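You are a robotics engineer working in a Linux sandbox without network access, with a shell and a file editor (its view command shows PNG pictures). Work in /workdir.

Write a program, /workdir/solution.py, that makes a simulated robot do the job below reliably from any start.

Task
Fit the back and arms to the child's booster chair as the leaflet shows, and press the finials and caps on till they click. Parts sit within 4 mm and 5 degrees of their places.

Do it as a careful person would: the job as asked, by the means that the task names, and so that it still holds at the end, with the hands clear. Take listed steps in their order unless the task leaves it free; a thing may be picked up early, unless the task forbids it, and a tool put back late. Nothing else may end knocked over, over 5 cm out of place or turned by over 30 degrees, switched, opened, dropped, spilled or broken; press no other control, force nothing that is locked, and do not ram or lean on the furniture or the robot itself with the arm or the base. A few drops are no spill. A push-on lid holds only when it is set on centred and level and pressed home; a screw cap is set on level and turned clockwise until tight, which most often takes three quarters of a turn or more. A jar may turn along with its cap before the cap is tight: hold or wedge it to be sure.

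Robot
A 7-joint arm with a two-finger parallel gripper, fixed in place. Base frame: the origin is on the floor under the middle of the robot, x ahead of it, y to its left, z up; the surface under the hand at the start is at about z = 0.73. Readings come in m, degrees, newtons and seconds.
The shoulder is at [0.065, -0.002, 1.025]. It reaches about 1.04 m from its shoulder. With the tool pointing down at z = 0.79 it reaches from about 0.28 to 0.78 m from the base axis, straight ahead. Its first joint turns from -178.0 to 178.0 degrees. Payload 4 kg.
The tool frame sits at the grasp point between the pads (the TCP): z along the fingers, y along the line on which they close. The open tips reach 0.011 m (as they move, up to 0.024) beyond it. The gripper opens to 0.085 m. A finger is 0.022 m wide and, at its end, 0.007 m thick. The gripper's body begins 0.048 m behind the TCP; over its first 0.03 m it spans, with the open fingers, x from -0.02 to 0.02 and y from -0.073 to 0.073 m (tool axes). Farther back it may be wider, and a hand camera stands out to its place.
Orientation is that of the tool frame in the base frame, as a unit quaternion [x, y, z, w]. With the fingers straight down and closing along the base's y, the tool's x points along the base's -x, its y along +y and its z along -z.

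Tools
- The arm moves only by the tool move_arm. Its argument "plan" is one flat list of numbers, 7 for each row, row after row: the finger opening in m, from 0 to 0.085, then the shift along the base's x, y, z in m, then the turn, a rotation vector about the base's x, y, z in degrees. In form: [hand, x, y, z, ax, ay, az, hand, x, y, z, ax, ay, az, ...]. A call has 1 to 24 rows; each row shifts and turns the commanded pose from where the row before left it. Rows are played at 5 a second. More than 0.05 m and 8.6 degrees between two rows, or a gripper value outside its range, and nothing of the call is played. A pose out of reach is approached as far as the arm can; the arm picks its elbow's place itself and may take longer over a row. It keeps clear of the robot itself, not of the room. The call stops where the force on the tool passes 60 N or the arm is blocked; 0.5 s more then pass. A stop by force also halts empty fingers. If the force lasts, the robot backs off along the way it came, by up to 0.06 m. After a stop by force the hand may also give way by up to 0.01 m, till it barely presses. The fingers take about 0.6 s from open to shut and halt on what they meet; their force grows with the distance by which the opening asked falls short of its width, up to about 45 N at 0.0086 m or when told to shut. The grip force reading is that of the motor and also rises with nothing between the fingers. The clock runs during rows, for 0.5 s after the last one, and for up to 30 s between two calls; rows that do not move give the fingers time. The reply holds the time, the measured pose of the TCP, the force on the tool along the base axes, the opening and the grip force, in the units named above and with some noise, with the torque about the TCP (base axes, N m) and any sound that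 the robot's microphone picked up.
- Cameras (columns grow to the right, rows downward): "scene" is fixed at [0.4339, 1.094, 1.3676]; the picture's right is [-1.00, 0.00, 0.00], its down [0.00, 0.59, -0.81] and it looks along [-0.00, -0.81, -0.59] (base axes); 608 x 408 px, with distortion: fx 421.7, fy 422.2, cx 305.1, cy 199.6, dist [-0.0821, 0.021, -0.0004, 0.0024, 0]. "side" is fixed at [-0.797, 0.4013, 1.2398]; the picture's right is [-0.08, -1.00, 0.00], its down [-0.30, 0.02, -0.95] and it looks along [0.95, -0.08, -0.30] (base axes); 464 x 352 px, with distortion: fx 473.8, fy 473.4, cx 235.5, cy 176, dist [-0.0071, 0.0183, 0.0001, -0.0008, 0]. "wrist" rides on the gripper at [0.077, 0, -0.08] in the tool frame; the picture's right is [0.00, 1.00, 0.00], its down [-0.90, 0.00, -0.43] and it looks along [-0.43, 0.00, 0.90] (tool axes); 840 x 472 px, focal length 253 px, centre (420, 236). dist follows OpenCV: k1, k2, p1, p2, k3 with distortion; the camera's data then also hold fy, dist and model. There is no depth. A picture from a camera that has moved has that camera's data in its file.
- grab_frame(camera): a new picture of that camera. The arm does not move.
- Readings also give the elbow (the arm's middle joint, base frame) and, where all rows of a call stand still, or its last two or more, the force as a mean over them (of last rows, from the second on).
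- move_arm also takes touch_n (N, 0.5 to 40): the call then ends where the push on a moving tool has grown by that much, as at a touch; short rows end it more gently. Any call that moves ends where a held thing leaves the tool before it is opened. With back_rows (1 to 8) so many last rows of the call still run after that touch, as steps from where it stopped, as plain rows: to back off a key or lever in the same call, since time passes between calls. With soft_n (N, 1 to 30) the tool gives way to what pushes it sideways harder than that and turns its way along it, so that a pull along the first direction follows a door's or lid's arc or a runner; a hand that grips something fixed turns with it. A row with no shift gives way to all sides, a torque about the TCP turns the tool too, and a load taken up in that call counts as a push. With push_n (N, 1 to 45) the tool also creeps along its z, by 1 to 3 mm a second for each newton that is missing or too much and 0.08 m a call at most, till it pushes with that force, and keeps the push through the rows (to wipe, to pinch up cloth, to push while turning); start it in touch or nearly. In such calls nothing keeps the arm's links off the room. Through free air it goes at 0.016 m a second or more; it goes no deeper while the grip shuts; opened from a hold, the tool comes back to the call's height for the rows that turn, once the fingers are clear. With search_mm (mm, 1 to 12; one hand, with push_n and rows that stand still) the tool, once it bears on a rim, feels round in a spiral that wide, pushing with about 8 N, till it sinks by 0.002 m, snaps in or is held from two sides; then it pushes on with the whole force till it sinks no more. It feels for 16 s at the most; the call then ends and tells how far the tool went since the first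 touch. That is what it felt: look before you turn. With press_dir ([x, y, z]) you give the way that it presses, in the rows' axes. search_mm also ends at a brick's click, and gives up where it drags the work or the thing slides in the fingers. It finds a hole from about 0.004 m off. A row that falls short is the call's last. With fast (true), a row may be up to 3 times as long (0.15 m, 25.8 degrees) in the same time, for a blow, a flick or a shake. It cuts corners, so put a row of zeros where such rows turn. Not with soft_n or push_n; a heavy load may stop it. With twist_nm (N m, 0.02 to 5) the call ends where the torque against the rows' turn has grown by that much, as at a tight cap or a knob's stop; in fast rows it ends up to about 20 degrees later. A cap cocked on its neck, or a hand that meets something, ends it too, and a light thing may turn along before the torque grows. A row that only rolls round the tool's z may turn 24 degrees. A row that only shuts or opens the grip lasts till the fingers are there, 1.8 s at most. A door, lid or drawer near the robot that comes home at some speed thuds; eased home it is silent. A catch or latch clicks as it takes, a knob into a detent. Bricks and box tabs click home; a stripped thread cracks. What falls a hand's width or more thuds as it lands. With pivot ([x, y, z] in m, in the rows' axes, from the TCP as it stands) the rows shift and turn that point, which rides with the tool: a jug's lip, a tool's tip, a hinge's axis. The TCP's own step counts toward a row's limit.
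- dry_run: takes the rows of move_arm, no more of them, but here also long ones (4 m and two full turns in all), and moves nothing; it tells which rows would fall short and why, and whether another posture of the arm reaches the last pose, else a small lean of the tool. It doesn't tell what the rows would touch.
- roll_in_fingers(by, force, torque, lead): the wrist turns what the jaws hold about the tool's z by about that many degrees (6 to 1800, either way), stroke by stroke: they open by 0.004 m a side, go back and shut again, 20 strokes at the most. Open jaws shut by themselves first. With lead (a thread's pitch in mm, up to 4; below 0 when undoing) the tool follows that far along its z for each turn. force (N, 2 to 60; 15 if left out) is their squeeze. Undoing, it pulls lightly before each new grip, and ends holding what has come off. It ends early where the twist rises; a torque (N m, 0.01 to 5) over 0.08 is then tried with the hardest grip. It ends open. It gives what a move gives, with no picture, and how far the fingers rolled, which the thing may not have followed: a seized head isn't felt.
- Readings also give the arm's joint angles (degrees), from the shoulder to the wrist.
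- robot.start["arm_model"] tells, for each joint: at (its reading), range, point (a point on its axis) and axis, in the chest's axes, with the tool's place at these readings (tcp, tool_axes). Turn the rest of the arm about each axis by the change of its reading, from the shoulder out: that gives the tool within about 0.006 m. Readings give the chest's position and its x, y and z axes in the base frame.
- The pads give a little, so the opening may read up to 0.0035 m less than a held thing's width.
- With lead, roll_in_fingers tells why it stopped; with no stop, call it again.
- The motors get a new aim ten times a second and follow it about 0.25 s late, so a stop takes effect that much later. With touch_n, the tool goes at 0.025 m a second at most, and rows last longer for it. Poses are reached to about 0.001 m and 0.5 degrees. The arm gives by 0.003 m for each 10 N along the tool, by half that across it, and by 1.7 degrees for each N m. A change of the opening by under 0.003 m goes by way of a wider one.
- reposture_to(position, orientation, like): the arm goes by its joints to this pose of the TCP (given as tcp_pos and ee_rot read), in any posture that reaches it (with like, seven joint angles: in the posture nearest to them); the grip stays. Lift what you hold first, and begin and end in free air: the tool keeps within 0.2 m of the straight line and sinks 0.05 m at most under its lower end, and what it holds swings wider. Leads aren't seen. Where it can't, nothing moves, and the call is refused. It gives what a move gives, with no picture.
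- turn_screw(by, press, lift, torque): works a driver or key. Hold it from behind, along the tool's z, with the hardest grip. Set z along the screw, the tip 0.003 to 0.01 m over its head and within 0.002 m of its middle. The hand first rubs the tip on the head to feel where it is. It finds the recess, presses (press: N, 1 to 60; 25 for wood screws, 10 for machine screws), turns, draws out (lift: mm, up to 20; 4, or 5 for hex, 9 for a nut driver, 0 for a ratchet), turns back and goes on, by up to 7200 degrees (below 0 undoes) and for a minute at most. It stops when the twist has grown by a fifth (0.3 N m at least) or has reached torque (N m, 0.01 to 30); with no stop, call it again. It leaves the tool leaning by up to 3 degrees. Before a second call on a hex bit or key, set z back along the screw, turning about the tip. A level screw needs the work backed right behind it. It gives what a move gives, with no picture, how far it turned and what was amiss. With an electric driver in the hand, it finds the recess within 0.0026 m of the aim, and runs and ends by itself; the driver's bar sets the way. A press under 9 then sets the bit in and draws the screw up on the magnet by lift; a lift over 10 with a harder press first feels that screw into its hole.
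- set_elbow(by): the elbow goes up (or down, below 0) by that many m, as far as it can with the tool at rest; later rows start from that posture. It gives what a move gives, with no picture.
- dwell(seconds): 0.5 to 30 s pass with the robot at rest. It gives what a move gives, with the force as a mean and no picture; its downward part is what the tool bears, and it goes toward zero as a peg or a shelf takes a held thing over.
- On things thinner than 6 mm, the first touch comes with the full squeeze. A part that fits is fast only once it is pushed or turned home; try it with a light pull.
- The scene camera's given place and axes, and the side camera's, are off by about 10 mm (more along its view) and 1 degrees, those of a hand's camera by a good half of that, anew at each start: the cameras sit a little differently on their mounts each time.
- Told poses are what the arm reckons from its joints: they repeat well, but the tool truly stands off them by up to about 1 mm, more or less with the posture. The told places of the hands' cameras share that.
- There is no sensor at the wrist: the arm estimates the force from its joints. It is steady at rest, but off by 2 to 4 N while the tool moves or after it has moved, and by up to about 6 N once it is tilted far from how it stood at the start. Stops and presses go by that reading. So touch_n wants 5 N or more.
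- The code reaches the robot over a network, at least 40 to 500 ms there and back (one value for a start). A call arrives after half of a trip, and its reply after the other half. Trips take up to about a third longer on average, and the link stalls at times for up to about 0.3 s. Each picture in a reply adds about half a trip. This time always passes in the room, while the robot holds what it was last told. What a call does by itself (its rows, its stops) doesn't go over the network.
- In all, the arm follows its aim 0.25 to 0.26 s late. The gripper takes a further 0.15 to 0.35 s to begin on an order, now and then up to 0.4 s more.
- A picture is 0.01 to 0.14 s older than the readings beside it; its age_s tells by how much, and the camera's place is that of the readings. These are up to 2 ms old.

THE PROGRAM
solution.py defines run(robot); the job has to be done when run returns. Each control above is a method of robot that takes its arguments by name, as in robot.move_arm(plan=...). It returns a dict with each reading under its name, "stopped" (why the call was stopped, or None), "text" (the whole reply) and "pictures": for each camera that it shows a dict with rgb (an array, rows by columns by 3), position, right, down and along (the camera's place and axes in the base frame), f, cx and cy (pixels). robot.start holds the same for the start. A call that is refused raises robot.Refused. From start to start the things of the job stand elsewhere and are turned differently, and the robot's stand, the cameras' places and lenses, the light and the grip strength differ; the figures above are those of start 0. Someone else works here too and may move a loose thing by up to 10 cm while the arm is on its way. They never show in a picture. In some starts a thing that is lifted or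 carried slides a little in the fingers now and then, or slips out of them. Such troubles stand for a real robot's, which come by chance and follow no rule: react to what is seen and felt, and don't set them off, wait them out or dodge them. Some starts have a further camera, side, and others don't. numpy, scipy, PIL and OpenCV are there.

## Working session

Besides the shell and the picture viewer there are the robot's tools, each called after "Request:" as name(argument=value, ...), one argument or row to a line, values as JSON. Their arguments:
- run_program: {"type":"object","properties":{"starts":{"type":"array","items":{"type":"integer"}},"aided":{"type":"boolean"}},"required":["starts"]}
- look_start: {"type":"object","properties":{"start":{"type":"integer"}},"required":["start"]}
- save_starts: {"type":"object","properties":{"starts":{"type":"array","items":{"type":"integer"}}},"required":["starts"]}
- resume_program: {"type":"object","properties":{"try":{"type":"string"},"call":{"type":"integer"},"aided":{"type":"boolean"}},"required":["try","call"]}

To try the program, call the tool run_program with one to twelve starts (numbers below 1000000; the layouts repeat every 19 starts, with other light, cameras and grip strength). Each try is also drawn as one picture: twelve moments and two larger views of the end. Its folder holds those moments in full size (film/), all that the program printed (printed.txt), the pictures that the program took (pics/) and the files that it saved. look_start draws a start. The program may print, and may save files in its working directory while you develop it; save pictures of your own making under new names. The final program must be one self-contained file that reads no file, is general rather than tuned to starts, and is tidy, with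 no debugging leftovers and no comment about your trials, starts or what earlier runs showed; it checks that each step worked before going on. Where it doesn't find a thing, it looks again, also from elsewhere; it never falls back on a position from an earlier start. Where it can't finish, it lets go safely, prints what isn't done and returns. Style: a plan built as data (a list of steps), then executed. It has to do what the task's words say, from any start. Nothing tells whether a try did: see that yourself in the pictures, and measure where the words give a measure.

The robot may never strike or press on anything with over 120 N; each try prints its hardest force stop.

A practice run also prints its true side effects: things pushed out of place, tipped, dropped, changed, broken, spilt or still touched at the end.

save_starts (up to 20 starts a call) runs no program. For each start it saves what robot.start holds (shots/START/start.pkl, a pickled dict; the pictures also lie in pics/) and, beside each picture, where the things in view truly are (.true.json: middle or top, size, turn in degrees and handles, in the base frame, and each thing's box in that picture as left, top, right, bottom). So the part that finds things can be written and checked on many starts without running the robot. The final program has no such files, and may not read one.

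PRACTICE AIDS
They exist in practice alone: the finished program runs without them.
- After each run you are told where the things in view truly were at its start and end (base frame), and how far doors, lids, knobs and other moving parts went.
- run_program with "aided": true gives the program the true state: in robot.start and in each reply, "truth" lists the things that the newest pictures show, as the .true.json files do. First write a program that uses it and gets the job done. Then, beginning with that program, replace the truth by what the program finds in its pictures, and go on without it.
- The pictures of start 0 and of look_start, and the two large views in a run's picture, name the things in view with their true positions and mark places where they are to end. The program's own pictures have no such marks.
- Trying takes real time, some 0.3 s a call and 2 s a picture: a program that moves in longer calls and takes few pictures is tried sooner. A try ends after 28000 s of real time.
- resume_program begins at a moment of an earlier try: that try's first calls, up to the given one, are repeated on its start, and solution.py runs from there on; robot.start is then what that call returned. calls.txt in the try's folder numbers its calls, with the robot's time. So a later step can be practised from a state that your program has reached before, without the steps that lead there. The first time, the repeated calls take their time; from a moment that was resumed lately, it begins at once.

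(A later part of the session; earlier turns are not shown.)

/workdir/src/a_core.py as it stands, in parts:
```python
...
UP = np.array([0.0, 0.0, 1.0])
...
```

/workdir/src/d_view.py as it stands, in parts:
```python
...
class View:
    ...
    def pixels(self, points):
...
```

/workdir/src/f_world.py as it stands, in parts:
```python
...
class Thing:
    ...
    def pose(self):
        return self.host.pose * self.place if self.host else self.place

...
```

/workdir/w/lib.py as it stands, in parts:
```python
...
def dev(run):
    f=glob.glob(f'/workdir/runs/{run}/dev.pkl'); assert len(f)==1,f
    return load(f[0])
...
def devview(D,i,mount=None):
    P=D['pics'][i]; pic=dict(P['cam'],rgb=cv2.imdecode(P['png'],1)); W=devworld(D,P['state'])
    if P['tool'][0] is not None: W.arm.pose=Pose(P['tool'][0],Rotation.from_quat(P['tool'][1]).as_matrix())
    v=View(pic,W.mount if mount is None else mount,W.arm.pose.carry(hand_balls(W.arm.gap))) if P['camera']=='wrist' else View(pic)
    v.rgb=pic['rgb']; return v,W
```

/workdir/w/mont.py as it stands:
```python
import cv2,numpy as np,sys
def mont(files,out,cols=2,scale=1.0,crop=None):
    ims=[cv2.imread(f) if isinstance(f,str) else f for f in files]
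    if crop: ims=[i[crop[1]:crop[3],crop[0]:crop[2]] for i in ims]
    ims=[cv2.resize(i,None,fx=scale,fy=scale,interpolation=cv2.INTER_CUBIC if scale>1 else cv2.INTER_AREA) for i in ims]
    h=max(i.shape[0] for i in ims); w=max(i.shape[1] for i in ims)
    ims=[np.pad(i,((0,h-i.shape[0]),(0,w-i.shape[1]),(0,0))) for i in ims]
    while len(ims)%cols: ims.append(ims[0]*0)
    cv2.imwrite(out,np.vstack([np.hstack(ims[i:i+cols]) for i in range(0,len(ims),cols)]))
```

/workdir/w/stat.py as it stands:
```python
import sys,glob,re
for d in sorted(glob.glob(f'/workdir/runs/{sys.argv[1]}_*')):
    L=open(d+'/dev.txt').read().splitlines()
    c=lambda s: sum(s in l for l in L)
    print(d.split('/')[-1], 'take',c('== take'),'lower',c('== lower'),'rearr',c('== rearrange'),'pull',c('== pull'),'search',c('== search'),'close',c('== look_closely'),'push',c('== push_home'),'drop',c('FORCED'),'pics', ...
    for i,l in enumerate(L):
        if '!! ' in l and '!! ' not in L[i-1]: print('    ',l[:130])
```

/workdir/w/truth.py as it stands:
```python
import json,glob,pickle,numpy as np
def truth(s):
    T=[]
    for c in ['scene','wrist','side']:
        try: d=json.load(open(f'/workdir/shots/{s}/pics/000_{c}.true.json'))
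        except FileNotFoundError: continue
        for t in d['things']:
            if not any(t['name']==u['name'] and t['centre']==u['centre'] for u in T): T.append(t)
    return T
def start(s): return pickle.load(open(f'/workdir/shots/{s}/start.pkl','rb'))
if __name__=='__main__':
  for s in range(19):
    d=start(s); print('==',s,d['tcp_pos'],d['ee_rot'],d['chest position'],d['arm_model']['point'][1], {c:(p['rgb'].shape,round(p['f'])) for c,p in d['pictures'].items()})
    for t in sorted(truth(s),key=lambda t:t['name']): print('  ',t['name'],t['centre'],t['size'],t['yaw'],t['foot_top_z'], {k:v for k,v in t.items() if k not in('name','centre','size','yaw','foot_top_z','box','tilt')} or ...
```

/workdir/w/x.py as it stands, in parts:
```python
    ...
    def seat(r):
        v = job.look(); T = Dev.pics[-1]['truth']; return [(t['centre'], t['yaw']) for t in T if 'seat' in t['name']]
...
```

Request:
run_program(
  starts=[153,164,158,159,162,165,166,167,168,169,170,171],
  aided=true,
)

```text
start 153: the program ran to its end; ended at 601 s after 342 calls; force stops 0; side effects: none; picture: runs/034_start153/film.png
truly, at the start (base frame, m): booster chair seat middle [0.391, 0.461, 0.759], turned -136.0 degrees; chair back post middle [0.549, 0.321, 0.844], turned -37.0 degrees; chair back post middle [0.51, 0.35, 0.844], turned -37.0 degrees; chair arm post middle [0.429, 0.161, 0.795], turned -37.0 degrees; chair arm post middle [0.39, 0.19, 0.795], turned -37.0 degrees; chair spindle middle [0.519, 0.281, 0.826], turned -37.0 degrees; chair spindle middle [0.48, 0.31, 0.826], turned -37.0 degrees; chair spindle middle [0.489, 0.241, 0.826], turned -37.0 degrees; chair spindle middle [0.45, 0.27, 0.826], turned -37.0 degrees; chair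 spindle middle [0.459, 0.201, 0.826], turned -37.0 degrees; chair armrest middle [0.305, 0.717, 0.736], turned -48.0 degrees; chair armrest middle [0.142, 0.62, 0.736], turned 33.0 degrees; red crest rail middle [0.586, 0.223, 0.747], turned 46.0 degrees; red chair finial middle [0.265, 0.283, 0.741], turned -27.0 degrees; red chair finial middle [0.196, 0.418, 0.741], turned 69.0 degrees; dark armrest cap middle [0.25, 0.331, 0.738], turned -41.0 degrees
truly, at the end (base frame, m): booster chair seat middle [0.377, 0.446, 0.759], turned -136.0 degrees; chair back post middle [0.364, 0.304, 0.864], turned -31.0 degrees; chair back post middle [0.518, 0.455, 0.864], turned -31.0 degrees; chair arm post middle [0.414, 0.562, 0.815], turned -1.0 degrees; chair arm post middle [0.259, 0.412, 0.815], turned 0.0 degrees; chair spindle middle [0.389, 0.33, 0.846], turned -1.0 degrees; chair spindle middle [0.467, 0.405, 0.846], turned -16.0 degrees; chair spindle middle [0.492, 0.43, 0.846], turned -31.0 degrees; chair spindle middle [0.415, 0.355, 0.846], turned -2.0 degrees; chair spindle middle [0.441, 0.38, 0.846], turned -16.0 degrees; chair armrest middle [0.306, 0.364, 0.857], turned -136.0 degrees; chair armrest middle [0.461, 0.514, 0.857], turned -135.0 degrees; red crest rail middle [0.441, 0.38, 0.943], turned 44.0 degrees; red chair finial middle [0.364, 0.305, 0.971], turned -118.0 degrees; red chair finial middle [0.518, 0.455, 0.971], turned 8.0 degrees; dark armrest cap middle [0.259, 0.412, 0.872], turned -160.0 degrees
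finished 600.7

start 164: the program ran to its end; ended at 761 s after 368 calls; force stops 0; side effects: none; picture: runs/034_start164/film.png
truly, at the start (base frame, m): booster chair seat middle [0.431, 0.424, 0.759], turned -121.0 degrees; chair back post middle [0.662, 0.314, 0.844], turned -44.0 degrees; chair back post middle [0.627, 0.347, 0.844], turned -44.0 degrees; chair arm post middle [0.523, 0.17, 0.795], turned -44.0 degrees; chair arm post middle [0.488, 0.203, 0.795], turned -44.0 degrees; chair spindle middle [0.627, 0.278, 0.826], turned -44.0 degrees; chair spindle middle [0.593, 0.311, 0.826], turned -44.0 degrees; chair spindle middle [0.592, 0.242, 0.826], turned -44.0 degrees; chair spindle middle [0.558, 0.275, 0.826], turned -44.0 degrees; chair spindle middle [0.558, 0.206, 0.826], turned -44.0 degrees; chair armrest middle [0.656, 0.509, 0.736], turned -122.0 degrees; chair armrest middle [0.384, 0.662, 0.736], turned 151.0 degrees; red crest rail middle [0.689, 0.253, 0.747], turned -141.0 degrees; red chair finial middle [0.189, 0.517, 0.741], turned -54.0 degrees; red chair finial middle [0.203, 0.443, 0.741], turned -40.0 degrees; dark armrest cap middle [0.358, 0.237, 0.738], turned 51.0 degrees
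truly, at the end (base frame, m): booster chair seat middle [0.4, 0.372, 0.759], turned -120.0 degrees; chair back post middle [0.424, 0.233, 0.864], turned -45.0 degrees; chair back post middle [0.534, 0.419, 0.864], turned -31.0 degrees; chair arm post middle [0.295, 0.309, 0.815], turned 1.0 degrees; chair arm post middle [0.404, 0.495, 0.815], turned -17.0 degrees; chair spindle middle [0.497, 0.357, 0.846], turned -31.0 degrees; chair spindle middle [0.461, 0.295, 0.846], turned -46.0 degrees; chair spindle middle [0.515, 0.388, 0.846], turned -15.0 degrees; chair spindle middle [0.479, 0.326, 0.846], turned -31.0 degrees; chair spindle middle [0.443, 0.264, 0.846], turned -30.0 degrees; chair armrest middle [0.463, 0.461, 0.857], turned -120.0 degrees; chair armrest middle [0.354, 0.274, 0.857], turned -121.0 degrees; red crest rail middle [0.479, 0.326, 0.943], turned -120.0 degrees; red chair finial middle [0.534, 0.419, 0.971], turned -84.0 degrees; red chair finial middle [0.425, 0.233, 0.971], turned -80.0 degrees; dark armrest cap middle [0.404, 0.495, 0.872], turned 49.0 degrees
finished 760.0

start 158: the program ran to its end; ended at 323 s after 151 calls; force stops 0; side effects: none; picture: runs/034_start158/film.png
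truly, at the start (base frame, m): booster chair seat middle [0.472, 0.514, 0.759], turned -137.0 degrees; chair back post middle [0.635, 0.344, 0.844], turned -53.0 degrees; chair back post middle [0.606, 0.382, 0.844], turned -53.0 degrees; chair arm post middle [0.476, 0.223, 0.795], turned -53.0 degrees; chair arm post middle [0.447, 0.261, 0.795], turned -53.0 degrees; chair spindle middle [0.596, 0.314, 0.826], turned -53.0 degrees; chair spindle middle [0.566, 0.352, 0.826], turned -53.0 degrees; chair spindle middle [0.556, 0.284, 0.826], turned -53.0 degrees; chair spindle middle [0.527, 0.322, 0.826], turned -53.0 degrees; chair spindle middle [0.516, 0.253, 0.826], turned -53.0 degrees; chair armrest middle [0.447, 0.769, 0.736], turned -42.0 degrees; chair armrest middle [0.325, 0.73, 0.736], turned -41.0 degrees; red crest rail middle [0.661, 0.239, 0.747], turned -135.0 degrees; red chair finial middle [0.337, 0.358, 0.741], turned -47.0 degrees; red chair finial middle [0.161, 0.53, 0.741], turned 78.0 degrees; dark armrest cap middle [0.213, 0.483, 0.738], turned 17.0 degrees
truly, at the end (base frame, m): booster chair seat middle [0.395, 0.438, 0.759], turned -137.0 degrees; chair back post middle [0.146, 0.677, 0.741], turned 113.0 degrees; chair back post middle [0.606, 0.382, 0.844], turned -53.0 degrees; chair arm post middle [0.476, 0.223, 0.795], turned -53.0 degrees; chair arm post middle [0.447, 0.261, 0.795], turned -53.0 degrees; chair spindle middle [0.596, 0.314, 0.826], turned -53.0 degrees; chair spindle middle [0.566, 0.352, 0.826], turned -53.0 degrees; chair spindle middle [0.556, 0.284, 0.826], turned -53.0 degrees; chair spindle middle [0.527, 0.322, 0.826], turned -53.0 degrees; chair spindle middle [0.516, 0.253, 0.826], turned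 -53.0 degrees; chair armrest middle [0.447, 0.769, 0.736], turned -42.0 degrees; chair armrest middle [0.325, 0.73, 0.736], turned -41.0 degrees; red crest rail middle [0.673, 0.294, 0.747], turned 55.0 degrees; red chair finial middle [0.237, 0.554, 0.741], turned -19.0 degrees; red chair finial middle [0.161, 0.53, 0.741], turned 78.0 degrees; dark armrest cap middle [0.213, 0.483, 0.738], turned 17.0 degrees
Trying to fit the back post at -108 mm: the seat is not where it was.
Trying to fit the back post at -108 mm: the seat is not where it was.
Trying to fit the back post at -108 mm: the seat is not where it was.
Trying to fit the back post at -108 mm: the seat is not where it was.
GAVE UP at step 3 322.4

start 159: the program ran to its end; ended at 621 s after 355 calls; force stops 0; side effects: none; picture: runs/034_start159/film.png
truly, at the start (base frame, m): booster chair seat middle [0.711, 0.098, 0.759], turned -91.0 degrees; chair back post middle [0.785, -0.119, 0.844], turned -74.0 degrees; chair back post middle [0.771, -0.073, 0.844], turned -74.0 degrees; chair arm post middle [0.593, -0.175, 0.795], turned -74.0 degrees; chair arm post middle [0.579, -0.129, 0.795], turned -74.0 degrees; chair spindle middle [0.737, -0.133, 0.826], turned -74.0 degrees; chair spindle middle [0.723, -0.087, 0.826], turned -74.0 degrees; chair spindle middle [0.689, -0.147, 0.826], turned -74.0 degrees; chair spindle middle [0.675, -0.101, 0.826], turned -74.0 degrees; chair spindle middle [0.641, -0.161, 0.826], turned -74.0 degrees; chair armrest middle [0.777, 0.274, 0.736], turned -82.0 degrees; chair armrest middle [0.698, 0.355, 0.736], turned -83.0 degrees; red crest rail middle [0.649, -0.241, 0.747], turned -6.0 degrees; red chair finial middle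 [0.546, 0.075, 0.741], turned -172.0 degrees; red chair finial middle [0.513, 0.266, 0.741], turned -114.0 degrees; dark armrest cap middle [0.495, -0.042, 0.738], turned 122.0 degrees
truly, at the end (base frame, m): booster chair seat middle [0.615, 0.099, 0.759], turned -91.0 degrees; chair back post middle [0.705, -0.01, 0.864], turned -61.0 degrees; chair back post middle [0.709, 0.206, 0.864], turned -45.0 degrees; chair arm post middle [0.555, -0.008, 0.815], turned -62.0 degrees; chair arm post middle [0.559, 0.208, 0.815], turned -30.0 degrees; chair spindle middle [0.706, 0.025, 0.846], turned -135.0 degrees; chair spindle middle [0.708, 0.169, 0.846], turned -1.0 degrees; chair spindle middle [0.707, 0.097, 0.846], turned -45.0 degrees; chair spindle middle [0.708, 0.133, 0.846], turned -1.0 degrees; chair spindle middle [0.706, 0.061, 0.846], turned -1.0 degrees; chair armrest middle [0.623, -0.009, 0.857], turned -91.0 degrees; chair armrest middle [0.627, 0.207, 0.857], turned -91.0 degrees; red crest rail middle [0.707, 0.098, 0.943], turned 89.0 degrees; red chair finial middle [0.709, 0.206, 0.971], turned -173.0 degrees; red chair finial middle [0.705, -0.01, 0.971], turned -70.0 degrees; dark armrest cap middle [0.559, 0.208, 0.872], turned 135.0 degrees
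finished 620.2

start 162: the program ran to its end; ended at 513 s after 338 calls; force stops 0; side effects: none; picture: runs/034_start162/film.png
truly, at the start (base frame, m): booster chair seat middle [0.404, 0.454, 0.759], turned -43.0 degrees; chair back post middle [0.601, 0.31, 0.844], turned -47.0 degrees; chair back post middle [0.568, 0.345, 0.844], turned -47.0 degrees; chair arm post middle [0.455, 0.173, 0.795], turned -47.0 degrees; chair arm post middle [0.422, 0.208, 0.795], turned -47.0 degrees; chair spindle middle [0.564, 0.276, 0.826], turned -47.0 degrees; chair spindle middle [0.531, 0.311, 0.826], turned -47.0 degrees; chair spindle middle [0.528, 0.241, 0.826], turned -47.0 degrees; chair spindle middle [0.495, 0.276, 0.826], turned -47.0 degrees; chair spindle middle [0.492, 0.207, 0.826], turned -47.0 degrees; chair armrest middle [0.325, 0.621, 0.736], turned -43.0 degrees; chair armrest middle [0.124, 0.577, 0.736], turned 111.0 degrees; red crest rail middle [0.596, 0.193, 0.747], turned -134.0 degrees; red chair finial middle [0.191, 0.388, 0.741], turned -158.0 degrees; red chair finial middle [0.437, 0.658, 0.741], turned -84.0 degrees; dark armrest cap middle [0.195, 0.496, 0.738], turned 85.0 degrees
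truly, at the end (base frame, m): booster chair seat middle [0.404, 0.454, 0.759], turned -43.0 degrees; chair back post middle [0.546, 0.449, 0.864], turned -28.0 degrees; chair back post middle [0.387, 0.595, 0.864], turned -13.0 degrees; chair arm post middle [0.444, 0.338, 0.815], turned -28.0 degrees; chair arm post middle [0.285, 0.485, 0.815], turned -13.0 degrees; chair spindle middle [0.44, 0.546, 0.846], turned -73.0 degrees; chair spindle middle [0.519, 0.473, 0.846], turned 33.0 degrees; chair spindle middle [0.466, 0.522, 0.846], turned -28.0 degrees; chair spindle middle [0.493, 0.498, 0.846], turned 32.0 degrees; chair spindle middle [0.413, 0.571, 0.846], turned 47.0 degrees; chair armrest middle [0.49, 0.388, 0.857], turned -43.0 degrees; chair armrest middle [0.331, 0.534, 0.857], turned -43.0 degrees; red crest rail middle [0.466, 0.522, 0.943], turned 137.0 degrees; red chair finial middle [0.546, 0.449, 0.971], turned -126.0 degrees; red chair finial middle [0.387, 0.595, 0.971], turned -80.0 degrees; dark armrest cap middle [0.444, 0.338, 0.872], turned 12.0 degrees
finished 512.6

start 165: the program ran to its end; ended at 595 s after 383 calls; force stops 0; side effects: none; picture: runs/034_start165/film.png
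truly, at the start (base frame, m): booster chair seat middle [0.535, 0.451, 0.759], turned 47.0 degrees; chair back post middle [0.637, 0.234, 0.844], turned -48.0 degrees; chair back post middle [0.605, 0.27, 0.844], turned -48.0 degrees; chair arm post middle [0.488, 0.1, 0.795], turned -48.0 degrees; chair arm post middle [0.456, 0.136, 0.795], turned -48.0 degrees; chair spindle middle [0.599, 0.2, 0.826], turned -48.0 degrees; chair spindle middle [0.567, 0.236, 0.826], turned -48.0 degrees; chair spindle middle [0.562, 0.167, 0.826], turned -48.0 degrees; chair spindle middle [0.53, 0.203, 0.826], turned -48.0 degrees; chair spindle middle [0.525, 0.134, 0.826], turned -48.0 degrees; chair armrest middle [0.465, 0.631, 0.736], turned 136.0 degrees; chair armrest middle [0.389, 0.668, 0.736], turned -36.0 degrees; red crest rail middle [0.753, 0.187, 0.747], turned 52.0 degrees; red chair finial middle [0.594, 0.079, 0.741], turned 140.0 degrees; red chair finial middle [0.327, 0.329, 0.741], turned -106.0 degrees; dark armrest cap middle [0.647, 0.326, 0.738], turned 67.0 degrees
truly, at the end (base frame, m): booster chair seat middle [0.455, 0.369, 0.759], turned 47.0 degrees; chair back post middle [0.463, 0.51, 0.864], turned -29.0 degrees; chair back post middle [0.314, 0.353, 0.864], turned -28.0 degrees; chair arm post middle [0.423, 0.25, 0.815], turned -27.0 degrees; chair arm post middle [0.572, 0.407, 0.815], turned -27.0 degrees; chair spindle middle [0.339, 0.38, 0.846], turned 17.0 degrees; chair spindle middle [0.438, 0.484, 0.846], turned -14.0 degrees; chair spindle middle [0.414, 0.458, 0.846], turned 3.0 degrees; chair spindle middle [0.364, 0.406, 0.846], turned 15.0 degrees; chair spindle middle [0.388, 0.432, 0.846], turned -13.0 degrees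; chair armrest middle [0.523, 0.454, 0.857], turned 46.0 degrees; chair armrest middle [0.374, 0.297, 0.857], turned 47.0 degrees; red crest rail middle [0.389, 0.432, 0.943], turned 47.0 degrees; red chair finial middle [0.463, 0.51, 0.971], turned -174.0 degrees; red chair finial middle [0.314, 0.353, 0.971], turned -84.0 degrees; dark armrest cap middle [0.572, 0.407, 0.872], turned 83.0 degrees
Trying to fit the spindle at -36 mm: the part slipped out of the fingers.
finished 594.6

start 166: the program ran to its end; ended at 584 s after 384 calls; force stops 0; side effects: none; picture: runs/034_start166/film.png
truly, at the start (base frame, m): booster chair seat middle [0.401, 0.404, 0.759], turned -44.0 degrees; chair back post middle [0.69, 0.325, 0.844], turned -54.0 degrees; chair back post middle [0.662, 0.364, 0.844], turned -54.0 degrees; chair arm post middle [0.528, 0.208, 0.795], turned -54.0 degrees; chair arm post middle [0.5, 0.247, 0.795], turned -54.0 degrees; chair spindle middle [0.65, 0.296, 0.826], turned -54.0 degrees; chair spindle middle [0.622, 0.335, 0.826], turned -54.0 degrees; chair spindle middle [0.609, 0.267, 0.826], turned -54.0 degrees; chair spindle middle [0.581, 0.306, 0.826], turned -54.0 degrees; chair spindle middle [0.569, 0.237, 0.826], turned -54.0 degrees; chair armrest middle [0.259, 0.576, 0.736], turned 134.0 degrees; chair armrest middle [0.438, 0.659, 0.736], turned -133.0 degrees; red crest rail middle [0.637, 0.171, 0.747], turned -134.0 degrees; red chair finial middle [0.42, 0.158, 0.741], turned 175.0 degrees; red chair finial middle [0.131, 0.439, 0.741], turned 173.0 degrees; dark armrest cap middle [0.485, 0.075, 0.738], turned -179.0 degrees
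truly, at the end (base frame, m): booster chair seat middle [0.401, 0.404, 0.759], turned -44.0 degrees; chair back post middle [0.543, 0.395, 0.864], turned -29.0 degrees; chair back post middle [0.388, 0.545, 0.864], turned -14.0 degrees; chair arm post middle [0.438, 0.287, 0.815], turned -45.0 degrees; chair arm post middle [0.283, 0.437, 0.815], turned -30.0 degrees; chair spindle middle [0.517, 0.42, 0.846], turned 30.0 degrees; chair spindle middle [0.414, 0.52, 0.846], turned -89.0 degrees; chair spindle middle [0.465, 0.47, 0.846], turned -29.0 degrees; chair spindle middle [0.491, 0.444, 0.846], turned -104.0 degrees; chair spindle middle [0.439, 0.495, 0.846], turned 31.0 degrees; chair armrest middle [0.331, 0.486, 0.857], turned -44.0 degrees; chair armrest middle [0.486, 0.336, 0.857], turned -44.0 degrees; red crest rail middle [0.466, 0.47, 0.943], turned -44.0 degrees; red chair finial middle [0.388, 0.545, 0.971], turned -66.0 degrees; red chair finial middle [0.543, 0.395, 0.971], turned 138.0 degrees; dark armrest cap middle [0.283, 0.437, 0.872], turned -133.0 degrees
Trying to fit the finial at -108 mm: the finial is not between the fingers.
finished 584.0

start 167: the program ran to its end; ended at 507 s after 338 calls; force stops 0; side effects: none; picture: runs/034_start167/film.png
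truly, at the start (base frame, m): booster chair seat middle [0.462, 0.543, 0.759], turned -139.0 degrees; chair back post middle [0.642, 0.373, 0.844], turned -47.0 degrees; chair back post middle [0.61, 0.408, 0.844], turned -47.0 degrees; chair arm post middle [0.495, 0.237, 0.795], turned -47.0 degrees; chair arm post middle [0.463, 0.273, 0.795], turned -47.0 degrees; chair spindle middle [0.606, 0.339, 0.826], turned -47.0 degrees; chair spindle middle [0.573, 0.374, 0.826], turned -47.0 degrees; chair spindle middle [0.569, 0.305, 0.826], turned -47.0 degrees; chair spindle middle [0.536, 0.34, 0.826], turned -47.0 degrees; chair spindle middle [0.532, 0.271, 0.826], turned -47.0 degrees; chair armrest middle [0.406, 0.773, 0.736], turned -45.0 degrees; chair armrest middle [0.237, 0.639, 0.736], turned 133.0 degrees; red crest rail middle [0.644, 0.238, 0.747], turned 47.0 degrees; red chair finial middle [0.275, 0.589, 0.741], turned -86.0 degrees; red chair finial middle [0.357, 0.396, 0.741], turned 96.0 degrees; dark armrest cap middle [0.375, 0.268, 0.738], turned -69.0 degrees
truly, at the end (base frame, m): booster chair seat middle [0.374, 0.464, 0.759], turned -139.0 degrees; chair back post middle [0.353, 0.324, 0.864], turned -34.0 degrees; chair back post middle [0.516, 0.465, 0.864], turned -35.0 degrees; chair arm post middle [0.254, 0.437, 0.815], turned -4.0 degrees; chair arm post middle [0.417, 0.579, 0.815], turned -17.0 degrees; chair spindle middle [0.38, 0.348, 0.846], turned -4.0 degrees; chair spindle middle [0.488, 0.442, 0.846], turned -49.0 degrees; chair spindle middle [0.461, 0.418, 0.846], turned -4.0 degrees; chair spindle middle [0.407, 0.371, 0.846], turned -19.0 degrees; chair spindle middle [0.434, 0.394, 0.846], turned -34.0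 degrees; chair armrest middle [0.299, 0.386, 0.857], turned -139.0 degrees; chair armrest middle [0.462, 0.527, 0.857], turned -139.0 degrees; red crest rail middle [0.435, 0.394, 0.943], turned 41.0 degrees; red chair finial middle [0.353, 0.324, 0.971], turned -135.0 degrees; red chair finial middle [0.516, 0.465, 0.971], turned 92.0 degrees; dark armrest cap middle [0.254, 0.437, 0.872], turned 16.0 degrees
finished 506.6

start 168: the program ran to its end; ended at 578 s after 368 calls; force stops 0; side effects: none; picture: runs/034_start168/film.png
truly, at the start (base frame, m): booster chair seat middle [0.506, 0.364, 0.759], turned -47.0 degrees; chair back post middle [0.725, 0.26, 0.844], turned -43.0 degrees; chair back post middle [0.69, 0.292, 0.844], turned -43.0 degrees; chair arm post middle [0.589, 0.113, 0.795], turned -43.0 degrees; chair arm post middle [0.553, 0.146, 0.795], turned -43.0 degrees; chair spindle middle [0.691, 0.223, 0.826], turned -43.0 degrees; chair spindle middle [0.656, 0.256, 0.826], turned -43.0 degrees; chair spindle middle [0.657, 0.186, 0.826], turned -43.0 degrees; chair spindle middle [0.621, 0.219, 0.826], turned -43.0 degrees; chair spindle middle [0.623, 0.15, 0.826], turned -43.0 degrees; chair armrest middle [0.528, 0.698, 0.736], turned -46.0 degrees; chair armrest middle [0.641, 0.537, 0.736], turned -148.0 degrees; red crest rail middle [0.711, 0.119, 0.747], turned -138.0 degrees; red chair finial middle [0.301, 0.508, 0.741], turned -84.0 degrees; red chair finial middle [0.363, 0.289, 0.741], turned -1.0 degrees; dark armrest cap middle [0.468, 0.153, 0.738], turned -90.0 degrees
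truly, at the end (base frame, m): booster chair seat middle [0.49, 0.349, 0.759], turned -47.0 degrees; chair back post middle [0.631, 0.333, 0.864], turned -30.0 degrees; chair back post middle [0.483, 0.491, 0.864], turned -33.0 degrees; chair arm post middle [0.521, 0.23, 0.815], turned -31.0 degrees; chair arm post middle [0.374, 0.388, 0.815], turned -2.0 degrees; chair spindle middle [0.606, 0.36, 0.846], turned 43.0 degrees; chair spindle middle [0.508, 0.464, 0.846], turned -77.0 degrees; chair spindle middle [0.557, 0.412, 0.846], turned -17.0 degrees; chair spindle middle [0.532, 0.438, 0.846], turned -77.0 degrees; chair spindle middle [0.582, 0.386, 0.846], turned -77.0 degrees; chair armrest middle [0.423, 0.435, 0.857], turned -47.0 degrees; chair armrest middle [0.571, 0.277, 0.857], turned -47.0 degrees; red crest rail middle [0.557, 0.412, 0.943], turned 133.0 degrees; red chair finial middle [0.483, 0.491, 0.971], turned -86.0 degrees; red chair finial middle [0.631, 0.333, 0.971], turned 62.0 degrees; dark armrest cap middle [0.521, 0.23, 0.872], turned 28.0 degrees
finished 577.6

start 169: the program ran to its end; ended at 633 s after 345 calls; force stops 0; side effects: none; picture: runs/034_start169/film.png
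truly, at the start (base frame, m): booster chair seat middle [0.687, 0.089, 0.759], turned -171.0 degrees; chair back post middle [0.716, -0.145, 0.844], turned -89.0 degrees; chair back post middle [0.715, -0.097, 0.844], turned -89.0 degrees; chair arm post middle [0.516, -0.149, 0.795], turned -89.0 degrees; chair arm post middle [0.515, -0.101, 0.795], turned -89.0 degrees; chair spindle middle [0.666, -0.146, 0.826], turned -89.0 degrees; chair spindle middle [0.665, -0.098, 0.826], turned -89.0 degrees; chair spindle middle [0.616, -0.147, 0.826], turned -89.0 degrees; chair spindle middle [0.615, -0.099, 0.826], turned -89.0 degrees; chair spindle middle [0.566, -0.148, 0.826], turned -89.0 degrees; chair armrest middle [0.62, 0.267, 0.736], turned -96.0 degrees; chair armrest middle [0.717, 0.348, 0.736], turned 80.0 degrees; red crest rail middle [0.582, -0.227, 0.747], turned 2.0 degrees; red chair finial middle [0.557, 0.388, 0.741], turned -176.0 degrees; red chair finial middle [0.469, 0.067, 0.741], turned 132.0 degrees; dark armrest cap middle [0.392, 0.105, 0.738], turned -171.0 degrees
truly, at the end (base frame, m): booster chair seat middle [0.594, 0.072, 0.759], turned -170.0 degrees; chair back post middle [0.503, -0.037, 0.864], turned -80.0 degrees; chair back post middle [0.716, -0.001, 0.864], turned -83.0 degrees; chair arm post middle [0.69, 0.147, 0.815], turned -65.0 degrees; chair arm post middle [0.478, 0.111, 0.815], turned -50.0 degrees; chair spindle middle [0.574, -0.025, 0.846], turned -96.0 degrees; chair spindle middle [0.645, -0.013, 0.846], turned -80.0 degrees; chair spindle middle [0.68, -0.007, 0.846], turned -80.0 degrees; chair spindle middle [0.609, -0.019, 0.846], turned -80.0 degrees; chair spindle middle [0.538, -0.031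, 0.846], turned -95.0 degrees; chair armrest middle [0.702, 0.08, 0.857], turned -170.0 degrees; chair armrest middle [0.489, 0.044, 0.857], turned -170.0 degrees; red crest rail middle [0.609, -0.019, 0.943], turned 10.0 degrees; red chair finial middle [0.716, -0.001, 0.971], turned 135.0 degrees; red chair finial middle [0.503, -0.037, 0.971], turned 109.0 degrees; dark armrest cap middle [0.478, 0.111, 0.872], turned 169.0 degrees
finished 632.2

start 170: the program ran to its end; ended at 613 s after 387 calls; force stops 0; side effects: none; picture: runs/034_start170/film.png
truly, at the start (base frame, m): booster chair seat middle [0.376, 0.498, 0.759], turned -44.0 degrees; chair back post middle [0.587, 0.385, 0.844], turned -49.0 degrees; chair back post middle [0.555, 0.421, 0.844], turned -49.0 degrees; chair arm post middle [0.437, 0.252, 0.795], turned -49.0 degrees; chair arm post middle [0.405, 0.288, 0.795], turned -49.0 degrees; chair spindle middle [0.55, 0.352, 0.826], turned -49.0 degrees; chair spindle middle [0.518, 0.388, 0.826], turned -49.0 degrees; chair spindle middle [0.512, 0.318, 0.826], turned -49.0 degrees; chair spindle middle [0.48, 0.354, 0.826], turned -49.0 degrees; chair spindle middle [0.475, 0.285, 0.826], turned -49.0 degrees; chair armrest middle [0.373, 0.739, 0.736], turned -144.0 degrees; chair armrest middle [0.195, 0.638, 0.736], turned 145.0 degrees; red crest rail middle [0.603, 0.278, 0.747], turned 43.0 degrees; red chair finial middle [0.19, 0.426, 0.741], turned -147.0 degrees; red chair finial middle [0.337, 0.279, 0.741], turned 161.0 degrees; dark armrest cap middle [0.394, 0.222, 0.738], turned 43.0 degrees
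truly, at the end (base frame, m): booster chair seat middle [0.358, 0.478, 0.759], turned -44.0 degrees; chair back post middle [0.499, 0.47, 0.864], turned -44.0 degrees; chair back post middle [0.343, 0.619, 0.864], turned -14.0 degrees; chair arm post middle [0.396, 0.361, 0.815], turned -28.0 degrees; chair arm post middle [0.24, 0.51, 0.815], turned -14.0 degrees; chair spindle middle [0.473, 0.495, 0.846], turned 9.0 degrees; chair spindle middle [0.369, 0.594, 0.846], turned 31.0 degrees; chair spindle middle [0.395, 0.569, 0.846], turned 31.0 degrees; chair spindle middle [0.447, 0.52, 0.846], turned 6.0 degrees; chair spindle middle [0.421, 0.545, 0.846], turned -28.0 degrees; chair armrest middle [0.443, 0.41, 0.857], turned 137.0 degrees; chair armrest middle [0.286, 0.56, 0.857], turned -44.0 degrees; red crest rail middle [0.421, 0.545, 0.943], turned 136.0 degrees; red chair finial middle [0.343, 0.619, 0.971], turned -101.0 degrees; red chair finial middle [0.499, 0.47, 0.971], turned -154.0 degrees; dark armrest cap middle [0.24, 0.51, 0.872], turned 89.0 degrees
Trying to fit the armrest at 108 mm: the part slipped out of the fingers.
finished 612.7

start 171: the program ran to its end; ended at 548 s after 353 calls; force stops 0; side effects: none; picture: runs/034_start171/film.png
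truly, at the start (base frame, m): booster chair seat middle [0.449, 0.43, 0.759], turned -40.0 degrees; chair back post middle [0.659, 0.289, 0.844], turned -44.0 degrees; chair back post middle [0.624, 0.322, 0.844], turned -44.0 degrees; chair arm post middle [0.52, 0.145, 0.795], turned -44.0 degrees; chair arm post middle [0.485, 0.178, 0.795], turned -44.0 degrees; chair spindle middle [0.624, 0.253, 0.826], turned -44.0 degrees; chair spindle middle [0.59, 0.286, 0.826], turned -44.0 degrees; chair spindle middle [0.589, 0.217, 0.826], turned -44.0 degrees; chair spindle middle [0.555, 0.25, 0.826], turned -44.0 degrees; chair spindle middle [0.555, 0.181, 0.826], turned -44.0 degrees; chair armrest middle [0.374, 0.622, 0.736], turned -45.0 degrees; chair armrest middle [0.254, 0.598, 0.736], turned -35.0 degrees; red crest rail middle [0.716, 0.211, 0.747], turned -137.0 degrees; red chair finial middle [0.393, 0.157, 0.741], turned 110.0 degrees; red chair finial middle [0.114, 0.45, 0.741], turned 40.0 degrees; dark armrest cap middle [0.254, 0.502, 0.738], turned 113.0 degrees
truly, at the end (base frame, m): booster chair seat middle [0.429, 0.405, 0.759], turned -40.0 degrees; chair back post middle [0.571, 0.407, 0.864], turned -41.0 degrees; chair back post middle [0.405, 0.545, 0.864], turned -26.0 degrees; chair arm post middle [0.309, 0.43, 0.815], turned 7.0 degrees; chair arm post middle [0.475, 0.291, 0.815], turned -24.0 degrees; chair spindle middle [0.433, 0.522, 0.846], turned -85.0 degrees; chair spindle middle [0.543, 0.43, 0.846], turned 35.0 degrees; chair spindle middle [0.516, 0.453, 0.846], turned -70.0 degrees; chair spindle middle [0.488, 0.476, 0.846], turned -25.0 degrees; chair spindle middle [0.46, 0.499, 0.846], turned 50.0 degrees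; chair armrest middle [0.518, 0.344, 0.857], turned -40.0 degrees; chair armrest middle [0.353, 0.482, 0.857], turned -40.0 degrees; red crest rail middle [0.488, 0.476, 0.943], turned 140.0 degrees; red chair finial middle [0.571, 0.407, 0.971], turned 6.0 degrees; red chair finial middle [0.405, 0.545, 0.971], turned -30.0 degrees; dark armrest cap middle [0.475, 0.291, 0.872], turned 73.0 degrees
finished 547.9
```

```bash
cd /workdir/w; python3 stat.py 034 | cut -c1-110; sed -n '/== lay_out/,$p' ../runs/034_start158/dev.txt | grep -v "PIC" | head -90 | cut -c1-175
```

```text
034_start153 take 17 lower 16 rearr 1 pull 1 search 1 close 0 push 0 drop 0 pics 106 | [342 600.7]
034_start158 take 8 lower 4 rearr 5 pull 1 search 4 close 0 push 0 drop 0 pics 36 | [151 322.4]
     [ 94 210.8] !!  lower the seat is not where it was
     [112 243.5] !!  lower the seat is not where it was
     [128 276.2] !!  lower the seat is not where it was
     [144 306.0] !!  lower the seat is not where it was
034_start159 take 18 lower 16 rearr 2 pull 1 search 1 close 0 push 0 drop 0 pics 108 | [355 620.2]
034_start162 take 18 lower 16 rearr 6 pull 0 search 0 close 0 push 0 drop 0 pics 100 | [338 512.6]
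034_start164 take 17 lower 16 rearr 4 pull 3 search 3 close 0 push 0 drop 0 pics 117 | [368 760.0]
034_start165 take 19 lower 16 rearr 2 pull 1 search 2 close 1 push 0 drop 0 pics 119 | [383 594.6]
     [198 314.1] !!  take the part slipped out of the fingers
034_start166 take 18 lower 16 rearr 2 pull 1 search 2 close 1 push 0 drop 0 pics 121 | [384 584.0]
     [286 438.8] !!  take the finial is not between the fingers
034_start167 take 17 lower 16 rearr 1 pull 1 search 1 close 0 push 0 drop 0 pics 106 | [338 506.6]
034_start168 take 18 lower 16 rearr 3 pull 2 search 2 close 0 push 0 drop 0 pics 113 | [368 577.6]
034_start169 take 18 lower 16 rearr 2 pull 1 search 1 close 0 push 0 drop 0 pics 109 | [345 632.2]
034_start170 take 19 lower 16 rearr 3 pull 1 search 2 close 1 push 0 drop 0 pics 116 | [387 612.7]
     [147 241.4] !!  set_down the part slipped out of the fingers
034_start171 take 17 lower 16 rearr 3 pull 1 search 1 close 0 push 0 drop 0 pics 108 | [353 547.9]
[ 54 115.5] == lay_out (state 12)
[ 54 115.5] == rearrange (state 13) crest rail  
[ 54 115.5] == rearrange (state 14) back post  
[ 54 115.5] == take (state 15) cost 17.0 back post 0 None
[ 55 121.7]   move 8  [0.634  1.0168] [  41 -119  -17    0] F [-1.5, -0.7, -2.0] T [0.16, -0.09, -0.23] gap 30.0 elb 12
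[ 56 124.0]   move 8  [0.6627 0.9898] [  31 -159  -30    0] F [0.5, 0.0, -0.8] T [0.05, 0.06, -0.26] gap 30.0 elb 36
[ 57 124.0]     fit chair  sup 0.52 n 111 [-1.2 -0.8  0.1  0.  -0.  -0.1] lean 0.0
[ 58 125.3]   move 1  [0.6623 0.9829] [  31 -159  -29    0] F [0.5, 0.5, 0.0] T [-0.08, 0.02, -0.25] gap 30.0 elb 37
[ 59 129.3]   move 16 {'touch_n': 9.0} [0.662  0.9067] [  31 -158  -29    0] F [-1.2, 0.3, 0.4] T [-0.18, -0.31, -0.26] gap 30.0 elb 31
[ 60 130.6]   move 1  [0.6622 0.907 ] [  31 -158  -29    0] F [-1.1, 0.4, 0.7] T [-0.17, -0.29, -0.29] gap 14.8 elb 31
[ 61 131.9]   move 3  [0.6623 0.9472] [  31 -158  -29    0] F [-0.8, 0.2, -0.8] T [0.12, -0.27, -0.43] gap 14.8 elb 35
[ 61 131.9] == set_down (state 16) cost 17.0 back post 0 None
[ 62 135.2]   move 10  [0.6894 0.9957] [  45 -124  -17   -2] F [0.8, -0.9, -1.3] T [0.14, 0.16, -0.01] gap 14.8 elb 14
[ 63 137.9]   move 10  [0.6538 1.0345] [ 66 -70   2  -6] F [-0.7, -1.0, -1.5] T [0.11, -0.09, -0.16] gap 14.8 elb 1
[ 64 140.6]   move 10  [0.6512 0.7789] [ 87 -65  60   0] F [0.7, 0.9, 0.7] T [-0.22, 0.13, -0.43] gap 14.8 elb 120
[ 65 143.4]   move 9 {'touch_n': 8.0} [0.6513 0.7511] [ 88 -65  60   0] F [1.2, 1.5, 0.4] T [-0.13, 0.04, -0.48] gap 14.8 elb 120 stopped in row 9: TOUCH; the commanded pose n
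[ 65 143.4] == let_go (state 17)  None
[ 66 144.7]   move 1  [0.6513 0.7512] [ 88 -65  60   0] F [1.3, 1.9, -0.5] T [-0.11, 0.0, -0.47] gap 32.5 elb 120
[ 67 145.7]   move 2  [0.6504 0.7847] [ 88 -65  60   0] F [0.4, 0.9, -0.8] T [-0.01, -0.03, -0.47] gap 32.5 elb 120
[ 67 145.7] == rearrange (state 18) crest rail  
[ 67 145.7] == take (state 19) cost 19.8 crest rail 0 None
[ 68 149.2]   set_ 0 {'by': 0.15} [0.6508 0.7847] [ 88 -65  60   0] F [0.7, 0.2, 0.3] T [-0.18, -0.06, -0.28] gap 32.5 elb 18 out of reach, approached as far as the arm can: r
[ 69 153.1]   move 12  [0.7809 0.8311] [50 -1 35  8] F [1.1, 0.5, -0.9] T [0.03, 0.02, -0.17] gap 35.6 elb -125
[ 70 155.1]   set_ 0 {'by': 0.15} [0.7813 0.8324] [50 -1 35  8] F [-0.1, 0.2, -0.6] T [-0.04, -0.17, -0.24] gap 35.6 elb -59 out of reach, approached as far as the arm can: ro
[ 71 158.9]   move 12  [0.6715 0.8215] [ 23  22 -10  22] F [0.1, -0.8, 0.3] T [0.1, 0.21, -0.18] gap 35.6 elb -49
[ 73 160.2]   move 1  [0.6696 0.8189] [ 23  22 -10  22] F [1.1, -1.0, -0.6] T [0.07, 0.22, -0.16] gap 35.6 elb -50
[ 74 163.1]   move 11 {'touch_n': 9.0} [0.6693 0.7644] [ 23  22 -10  22] F [-0.4, -1.1, 0.2] T [0.18, -0.01, 0.07] gap 35.6 elb -51
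[ 75 164.5]   move 1  [0.6692 0.7642] [ 23  21 -10  22] F [-0.1, -0.7, 0.1] T [0.3, -0.03, 0.0] gap 19.9 elb -50
[ 76 165.8]   move 3  [0.669  0.8043] [ 23  22 -10  22] F [1.6, -2.6, -2.7] T [0.31, 0.3, -0.3] gap 19.9 elb -49
[ 76 165.8] == set_down (state 20) cost 19.8 crest rail 0 None
[ 77 169.4]   move 12  [0.6526 1.0636] [32  0 10  5] F [1.5, -0.8, -1.2] T [0.17, 0.28, -0.01] gap 19.9 elb -63
[ 78 172.3]   move 11  [0.5905 1.0588] [ 28 -80   0   2] F [0.0, -0.3, -1.8] T [0.12, 0.02, -0.31] gap 19.9 elb -45
[ 79 175.2]   move 11  [0.5364 1.0553] [  24 -149  -10    0] F [-0.1, -0.6, -1.6] T [0.13, 0.16, -0.19] gap 19.9 elb -32
[ 80 178.2]   move 11  [0.6559 0.7949] [  25 -149  -10    0] F [-1.0, -0.7, -0.8] T [0.06, 0.0, -0.13] gap 19.9 elb -36
[ 81 180.7]   move 9 {'touch_n': 8.0} [0.6564 0.7632] [  24 -149  -10    0] F [-0.3, -0.9, 1.9] T [0.1, -0.1, -0.06] gap 19.9 elb -36
[ 81 180.7] == let_go (state 21)  None
[ 82 182.0]   move 1  [0.6559 0.7618] [  24 -149  -10    0] F [-1.1, -0.3, -0.2] T [0.16, -0.22, -0.11] gap 38.4 elb -36
[ 83 183.1]   move 2  [0.6561 0.7948] [  25 -149  -10    0] F [-1.0, 0.1, -0.5] T [0.03, -0.21, -0.21] gap 38.4 elb -34
[ 83 183.1] == fit (state 22) back post 
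[ 83 183.1] == take (state 23) cost 7.3 back post 0 None
[ 84 188.1]   move 11  [0.5349 1.0551] [  24 -149  -10    0] F [-0.2, -1.2, -1.5] T [0.41, 0.09, -0.13] gap 30.5 elb -31
[ 85 191.7]   move 11  [0.5936 0.9396] [  56 -107   10    0] F [-0.3, -0.4, -0.7] T [0.04, 0.16, -0.23] gap 30.5 elb -58
[ 86 195.2]   move 10  [0.6516 0.8232] [ 87 -65  30   0] F [-1.0, 0.1, -1.1] T [0.03, -0.19, -0.3] gap 30.5 elb -76
[ 88 197.1]   move 1  [0.6548 0.8184] [ 87 -64  30   0] F [-0.8, -0.2, -0.1] T [0.09, -0.21, -0.1] gap 30.5 elb -75
[ 89 200.4]   move 13 {'touch_n': 9.0} [0.6543 0.7573] [ 87 -64  30   0] F [0.2, 0.3, -0.7] T [0.02, -0.09, -0.15] gap 30.5 elb -73
[ 90 201.8]   move 1  [0.6543 0.7577] [ 87 -64  30   0] F [0.3, 0.5, -0.7] T [0.04, -0.12, -0.2] gap 14.8 elb -73
[ 91 203.0]   move 3  [0.6545 0.7977] [ 87 -64  30   0] F [0.9, 0.0, -1.0] T [-0.04, 0.05, -0.22] gap 14.8 elb -73
[ 91 203.0] == set_down (state 24) cost 7.3 back post 0 seat
[ 92 207.4]   move 13  [0.7586 0.9362] [46 68 -2 18] F [-0.4, -0.5, -1.1] T [0.04, -0.14, -0.11] gap 14.8 elb -76
[ 93 210.8]   move 13  [0.6443 0.9659] [ 44 119 -60   0] F [1.1, -0.1, -1.2] T [0.08, -0.07, -0.36] gap 14.8 elb -105
[ 93 210.8] == lower (state 25) seat 
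[ 94 210.8]     fit chair  sup 0.12 n 6 [ 0.   0.6  0.   0.   0.  -0.2] lean 0.0
[ 94 210.8] !!  lower the seat is not where it was
[ 94 210.8] !!  set_down the seat is not where it was
[ 94 210.8] !!  fit the seat is not where it was
[ 94 210.8] == recover (state 26)
[ 95 212.9]   move 5  [0.6434 1.0558] [ 44 119 -60   0] F [2.4, -1.4, -1.6] T [0.0, -0.11, -0.25] gap 14.8 elb -99
[ 95 212.9] == search (state 27)
[ 96 214.4]   set_ 0 {'by': 0.15} [0.6434 1.0553] [ 44 119 -60   0] F [1.4, 0.0, -1.2] T [-0.04, 0.0, -0.29] gap 14.8 elb -62 out of reach, approached as far as the arm can: r
[ 97 217.1]   move 10  [0.5208 1.0685] [ 38  56 -21   0] F [0.8, -0.5, -2.1] T [0.0, 0.19, -0.19] gap 14.8 elb -52
[ 98 219.6]   move 9  [0.41   1.0806] [33  0 15  0] F [0.3, 0.5, -1.1] T [-0.07, 0.18, -0.27] gap 14.8 elb -13
[100 221.5]   move 4  [0.5503 1.0804] [36  0 30  0] F [-0.5, -0.9, -0.7] T [0.1, -0.17, -0.25] gap 14.8 elb -36
[102 224.4]   move 8  [0.5502 1.0791] [73  0 30  0] F [1.0, -0.5, -1.0] T [0.14, 0.1, -0.23] gap 14.8 elb -55
[104 226.2]   move 4  [0.41   1.0801] [75  0 15  0] F [0.8, -0.1, -2.6] T [0.18, 0.05, -0.12] gap 14.8 elb -24
[106 229.6]   move 12  [0.5999 1.0505] [ 53 -70   0   0] F [-0.5, -0.2, -1.0] T [0.09, -0.18, -0.08] gap 14.8 elb -29
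[107 229.6]     find_rack True
[107 229.6] == fit (state 28) back post 
[107 229.6] == take (state 29) cost 3.9 back post 0 None
[107 229.6] == set_down (state 30) cost 3.9 back post 0 seat
[108 235.5]   move 10  [0.5435 1.0588] [41 22  0  0] F [-0.7, 0.1, -1.5] T [0.03, 0.02, -0.27] gap 14.8 elb -70
[109 237.9]   move 9  [0.4918 1.0665] [ 31 104   0   0] F [0.8, 1.3, -1.0] T [-0.18, 0.29, -0.24] gap 14.8 elb -111
[110 240.2]   set_ 0 {'by': 0.15} [0.492 1.066] [ 31 104   0   0] F [0.1, 0.9, -0.4] T [-0.05, 0.0, -0.29] gap 14.8 elb -33 out of reach, approached as far as the arm can: row
[111 243.5]   move 9  [0.6474 0.9651] [ 44 104 -60   0] F [1.2, 0.0, -0.2] T [-0.19, 0.1, -0.27] gap 14.8 elb 4
[111 243.5] == lower (state 31) seat 
[112 243.5]     fit chair  sup 0.10 n 7 [ 0.   0.4  0.   0.   0.  -0.1] lean 0.0
[112 243.5] !!  lower the seat is not where it was
[112 243.5] !!  set_down the seat is not where it was
[112 243.5] !!  fit the seat is not where it was
[112 243.5] == recover (state 32)
[113 246.2]   move 5  [0.647  1.0547] [ 44 104 -60   0] F [1.6, 0.1, -1.1] T [0.05, 0.13, -0.41] gap 14.8 elb 3
[113 246.2] == search (state 33)
[114 249.7]   move 11  [0.5136 1.0662] [ 39  58 -27   0] F [2.1, -2.0, -0.8] T [0.31, 0.42, -0.34] gap 14.8 elb -3
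[115 252.3]   move 10  [0.4089 1.08  ] [33  0 15  0] F [-1.4, -0.4, -0.8] T [0.01, -0.04, -0.22] gap 14.8 elb -3
[117 254.9]   move 4  [0.5501 1.0811] [36  0 30  0] F [-1.1, -0.2, -1.3] T [-0.06, -0.29, -0.3] gap 14.8 elb 0
[119 258.2]   move 8  [0.5505 1.0788] [73  0 30  0] F [0.6, 1.0, 0.1] T [-0.1, -0.02, -0.07] gap 14.8 elb -18
[121 260.8]   move 4  [0.41   1.0805] [75  0 15  0] F [-0.6, 0.5, -0.6] T [-0.08, -0.08, -0.04] gap 14.8 elb -10
[123 264.3]   move 12  [0.6001 1.0506] [ 53 -70   0   0] F [-0.6, -1.8, -2.5] T [0.26, -0.12, -0.17] gap 14.8 elb 9
[124 264.3]     find_rack True
[124 264.3] == fit (state 34) back post 
[124 264.3] == take (state 35) cost 3.8 back post 0 None
```

```bash
cd /workdir/w; cat > t.py <<'E'
from lib import *
D=dev('034_start170'); n=len(D['pics']); print([u for u in D['pics'][-1]['truth'] if 'chair armrest' in u['name']])
k=[i for i,P in enumerate(D['pics']) if sum(x['fitted'] for nm,p,R,h,x in P['state']['things'] if nm=='armrest')==2][0]; print(k,n)
ims=[]
for j in (k-1,k+1,k+6,n-2):
    v,W=devview(D,j); c=v.pixels(W.seat.pose.p+.06*UP).astype(int); x=np.clip(c[0]-230,0,380); y=np.clip(c[1]-150,0,172)
    ims.append(cv2.resize(v.rgb[y:y+300,x:x+460,::-1],None,fx=1.5,fy=1.5,interpolation=cv2.INTER_CUBIC))
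cv2.imwrite('a.png',np.vstack([np.hstack(ims[:2]),np.hstack(ims[2:])]))
E
python3 t.py
```

```text
[{'name': 'chair armrest', 'centre': [0.443, 0.41, 0.857], 'size': [0.03, 0.196, 0.012], 'yaw': 137.0, 'tilt': 180, 'foot_top_z': [0.851, 0.863]}, {'name': 'chair armrest', 'centre': [0.286, 0.56, 0.857], 'size': [0.03, 0.196, 0.012], 'yaw': -44.0, 'tilt': 0, 'foot_top_z': [0.851, 0.863]}]
63 116
```

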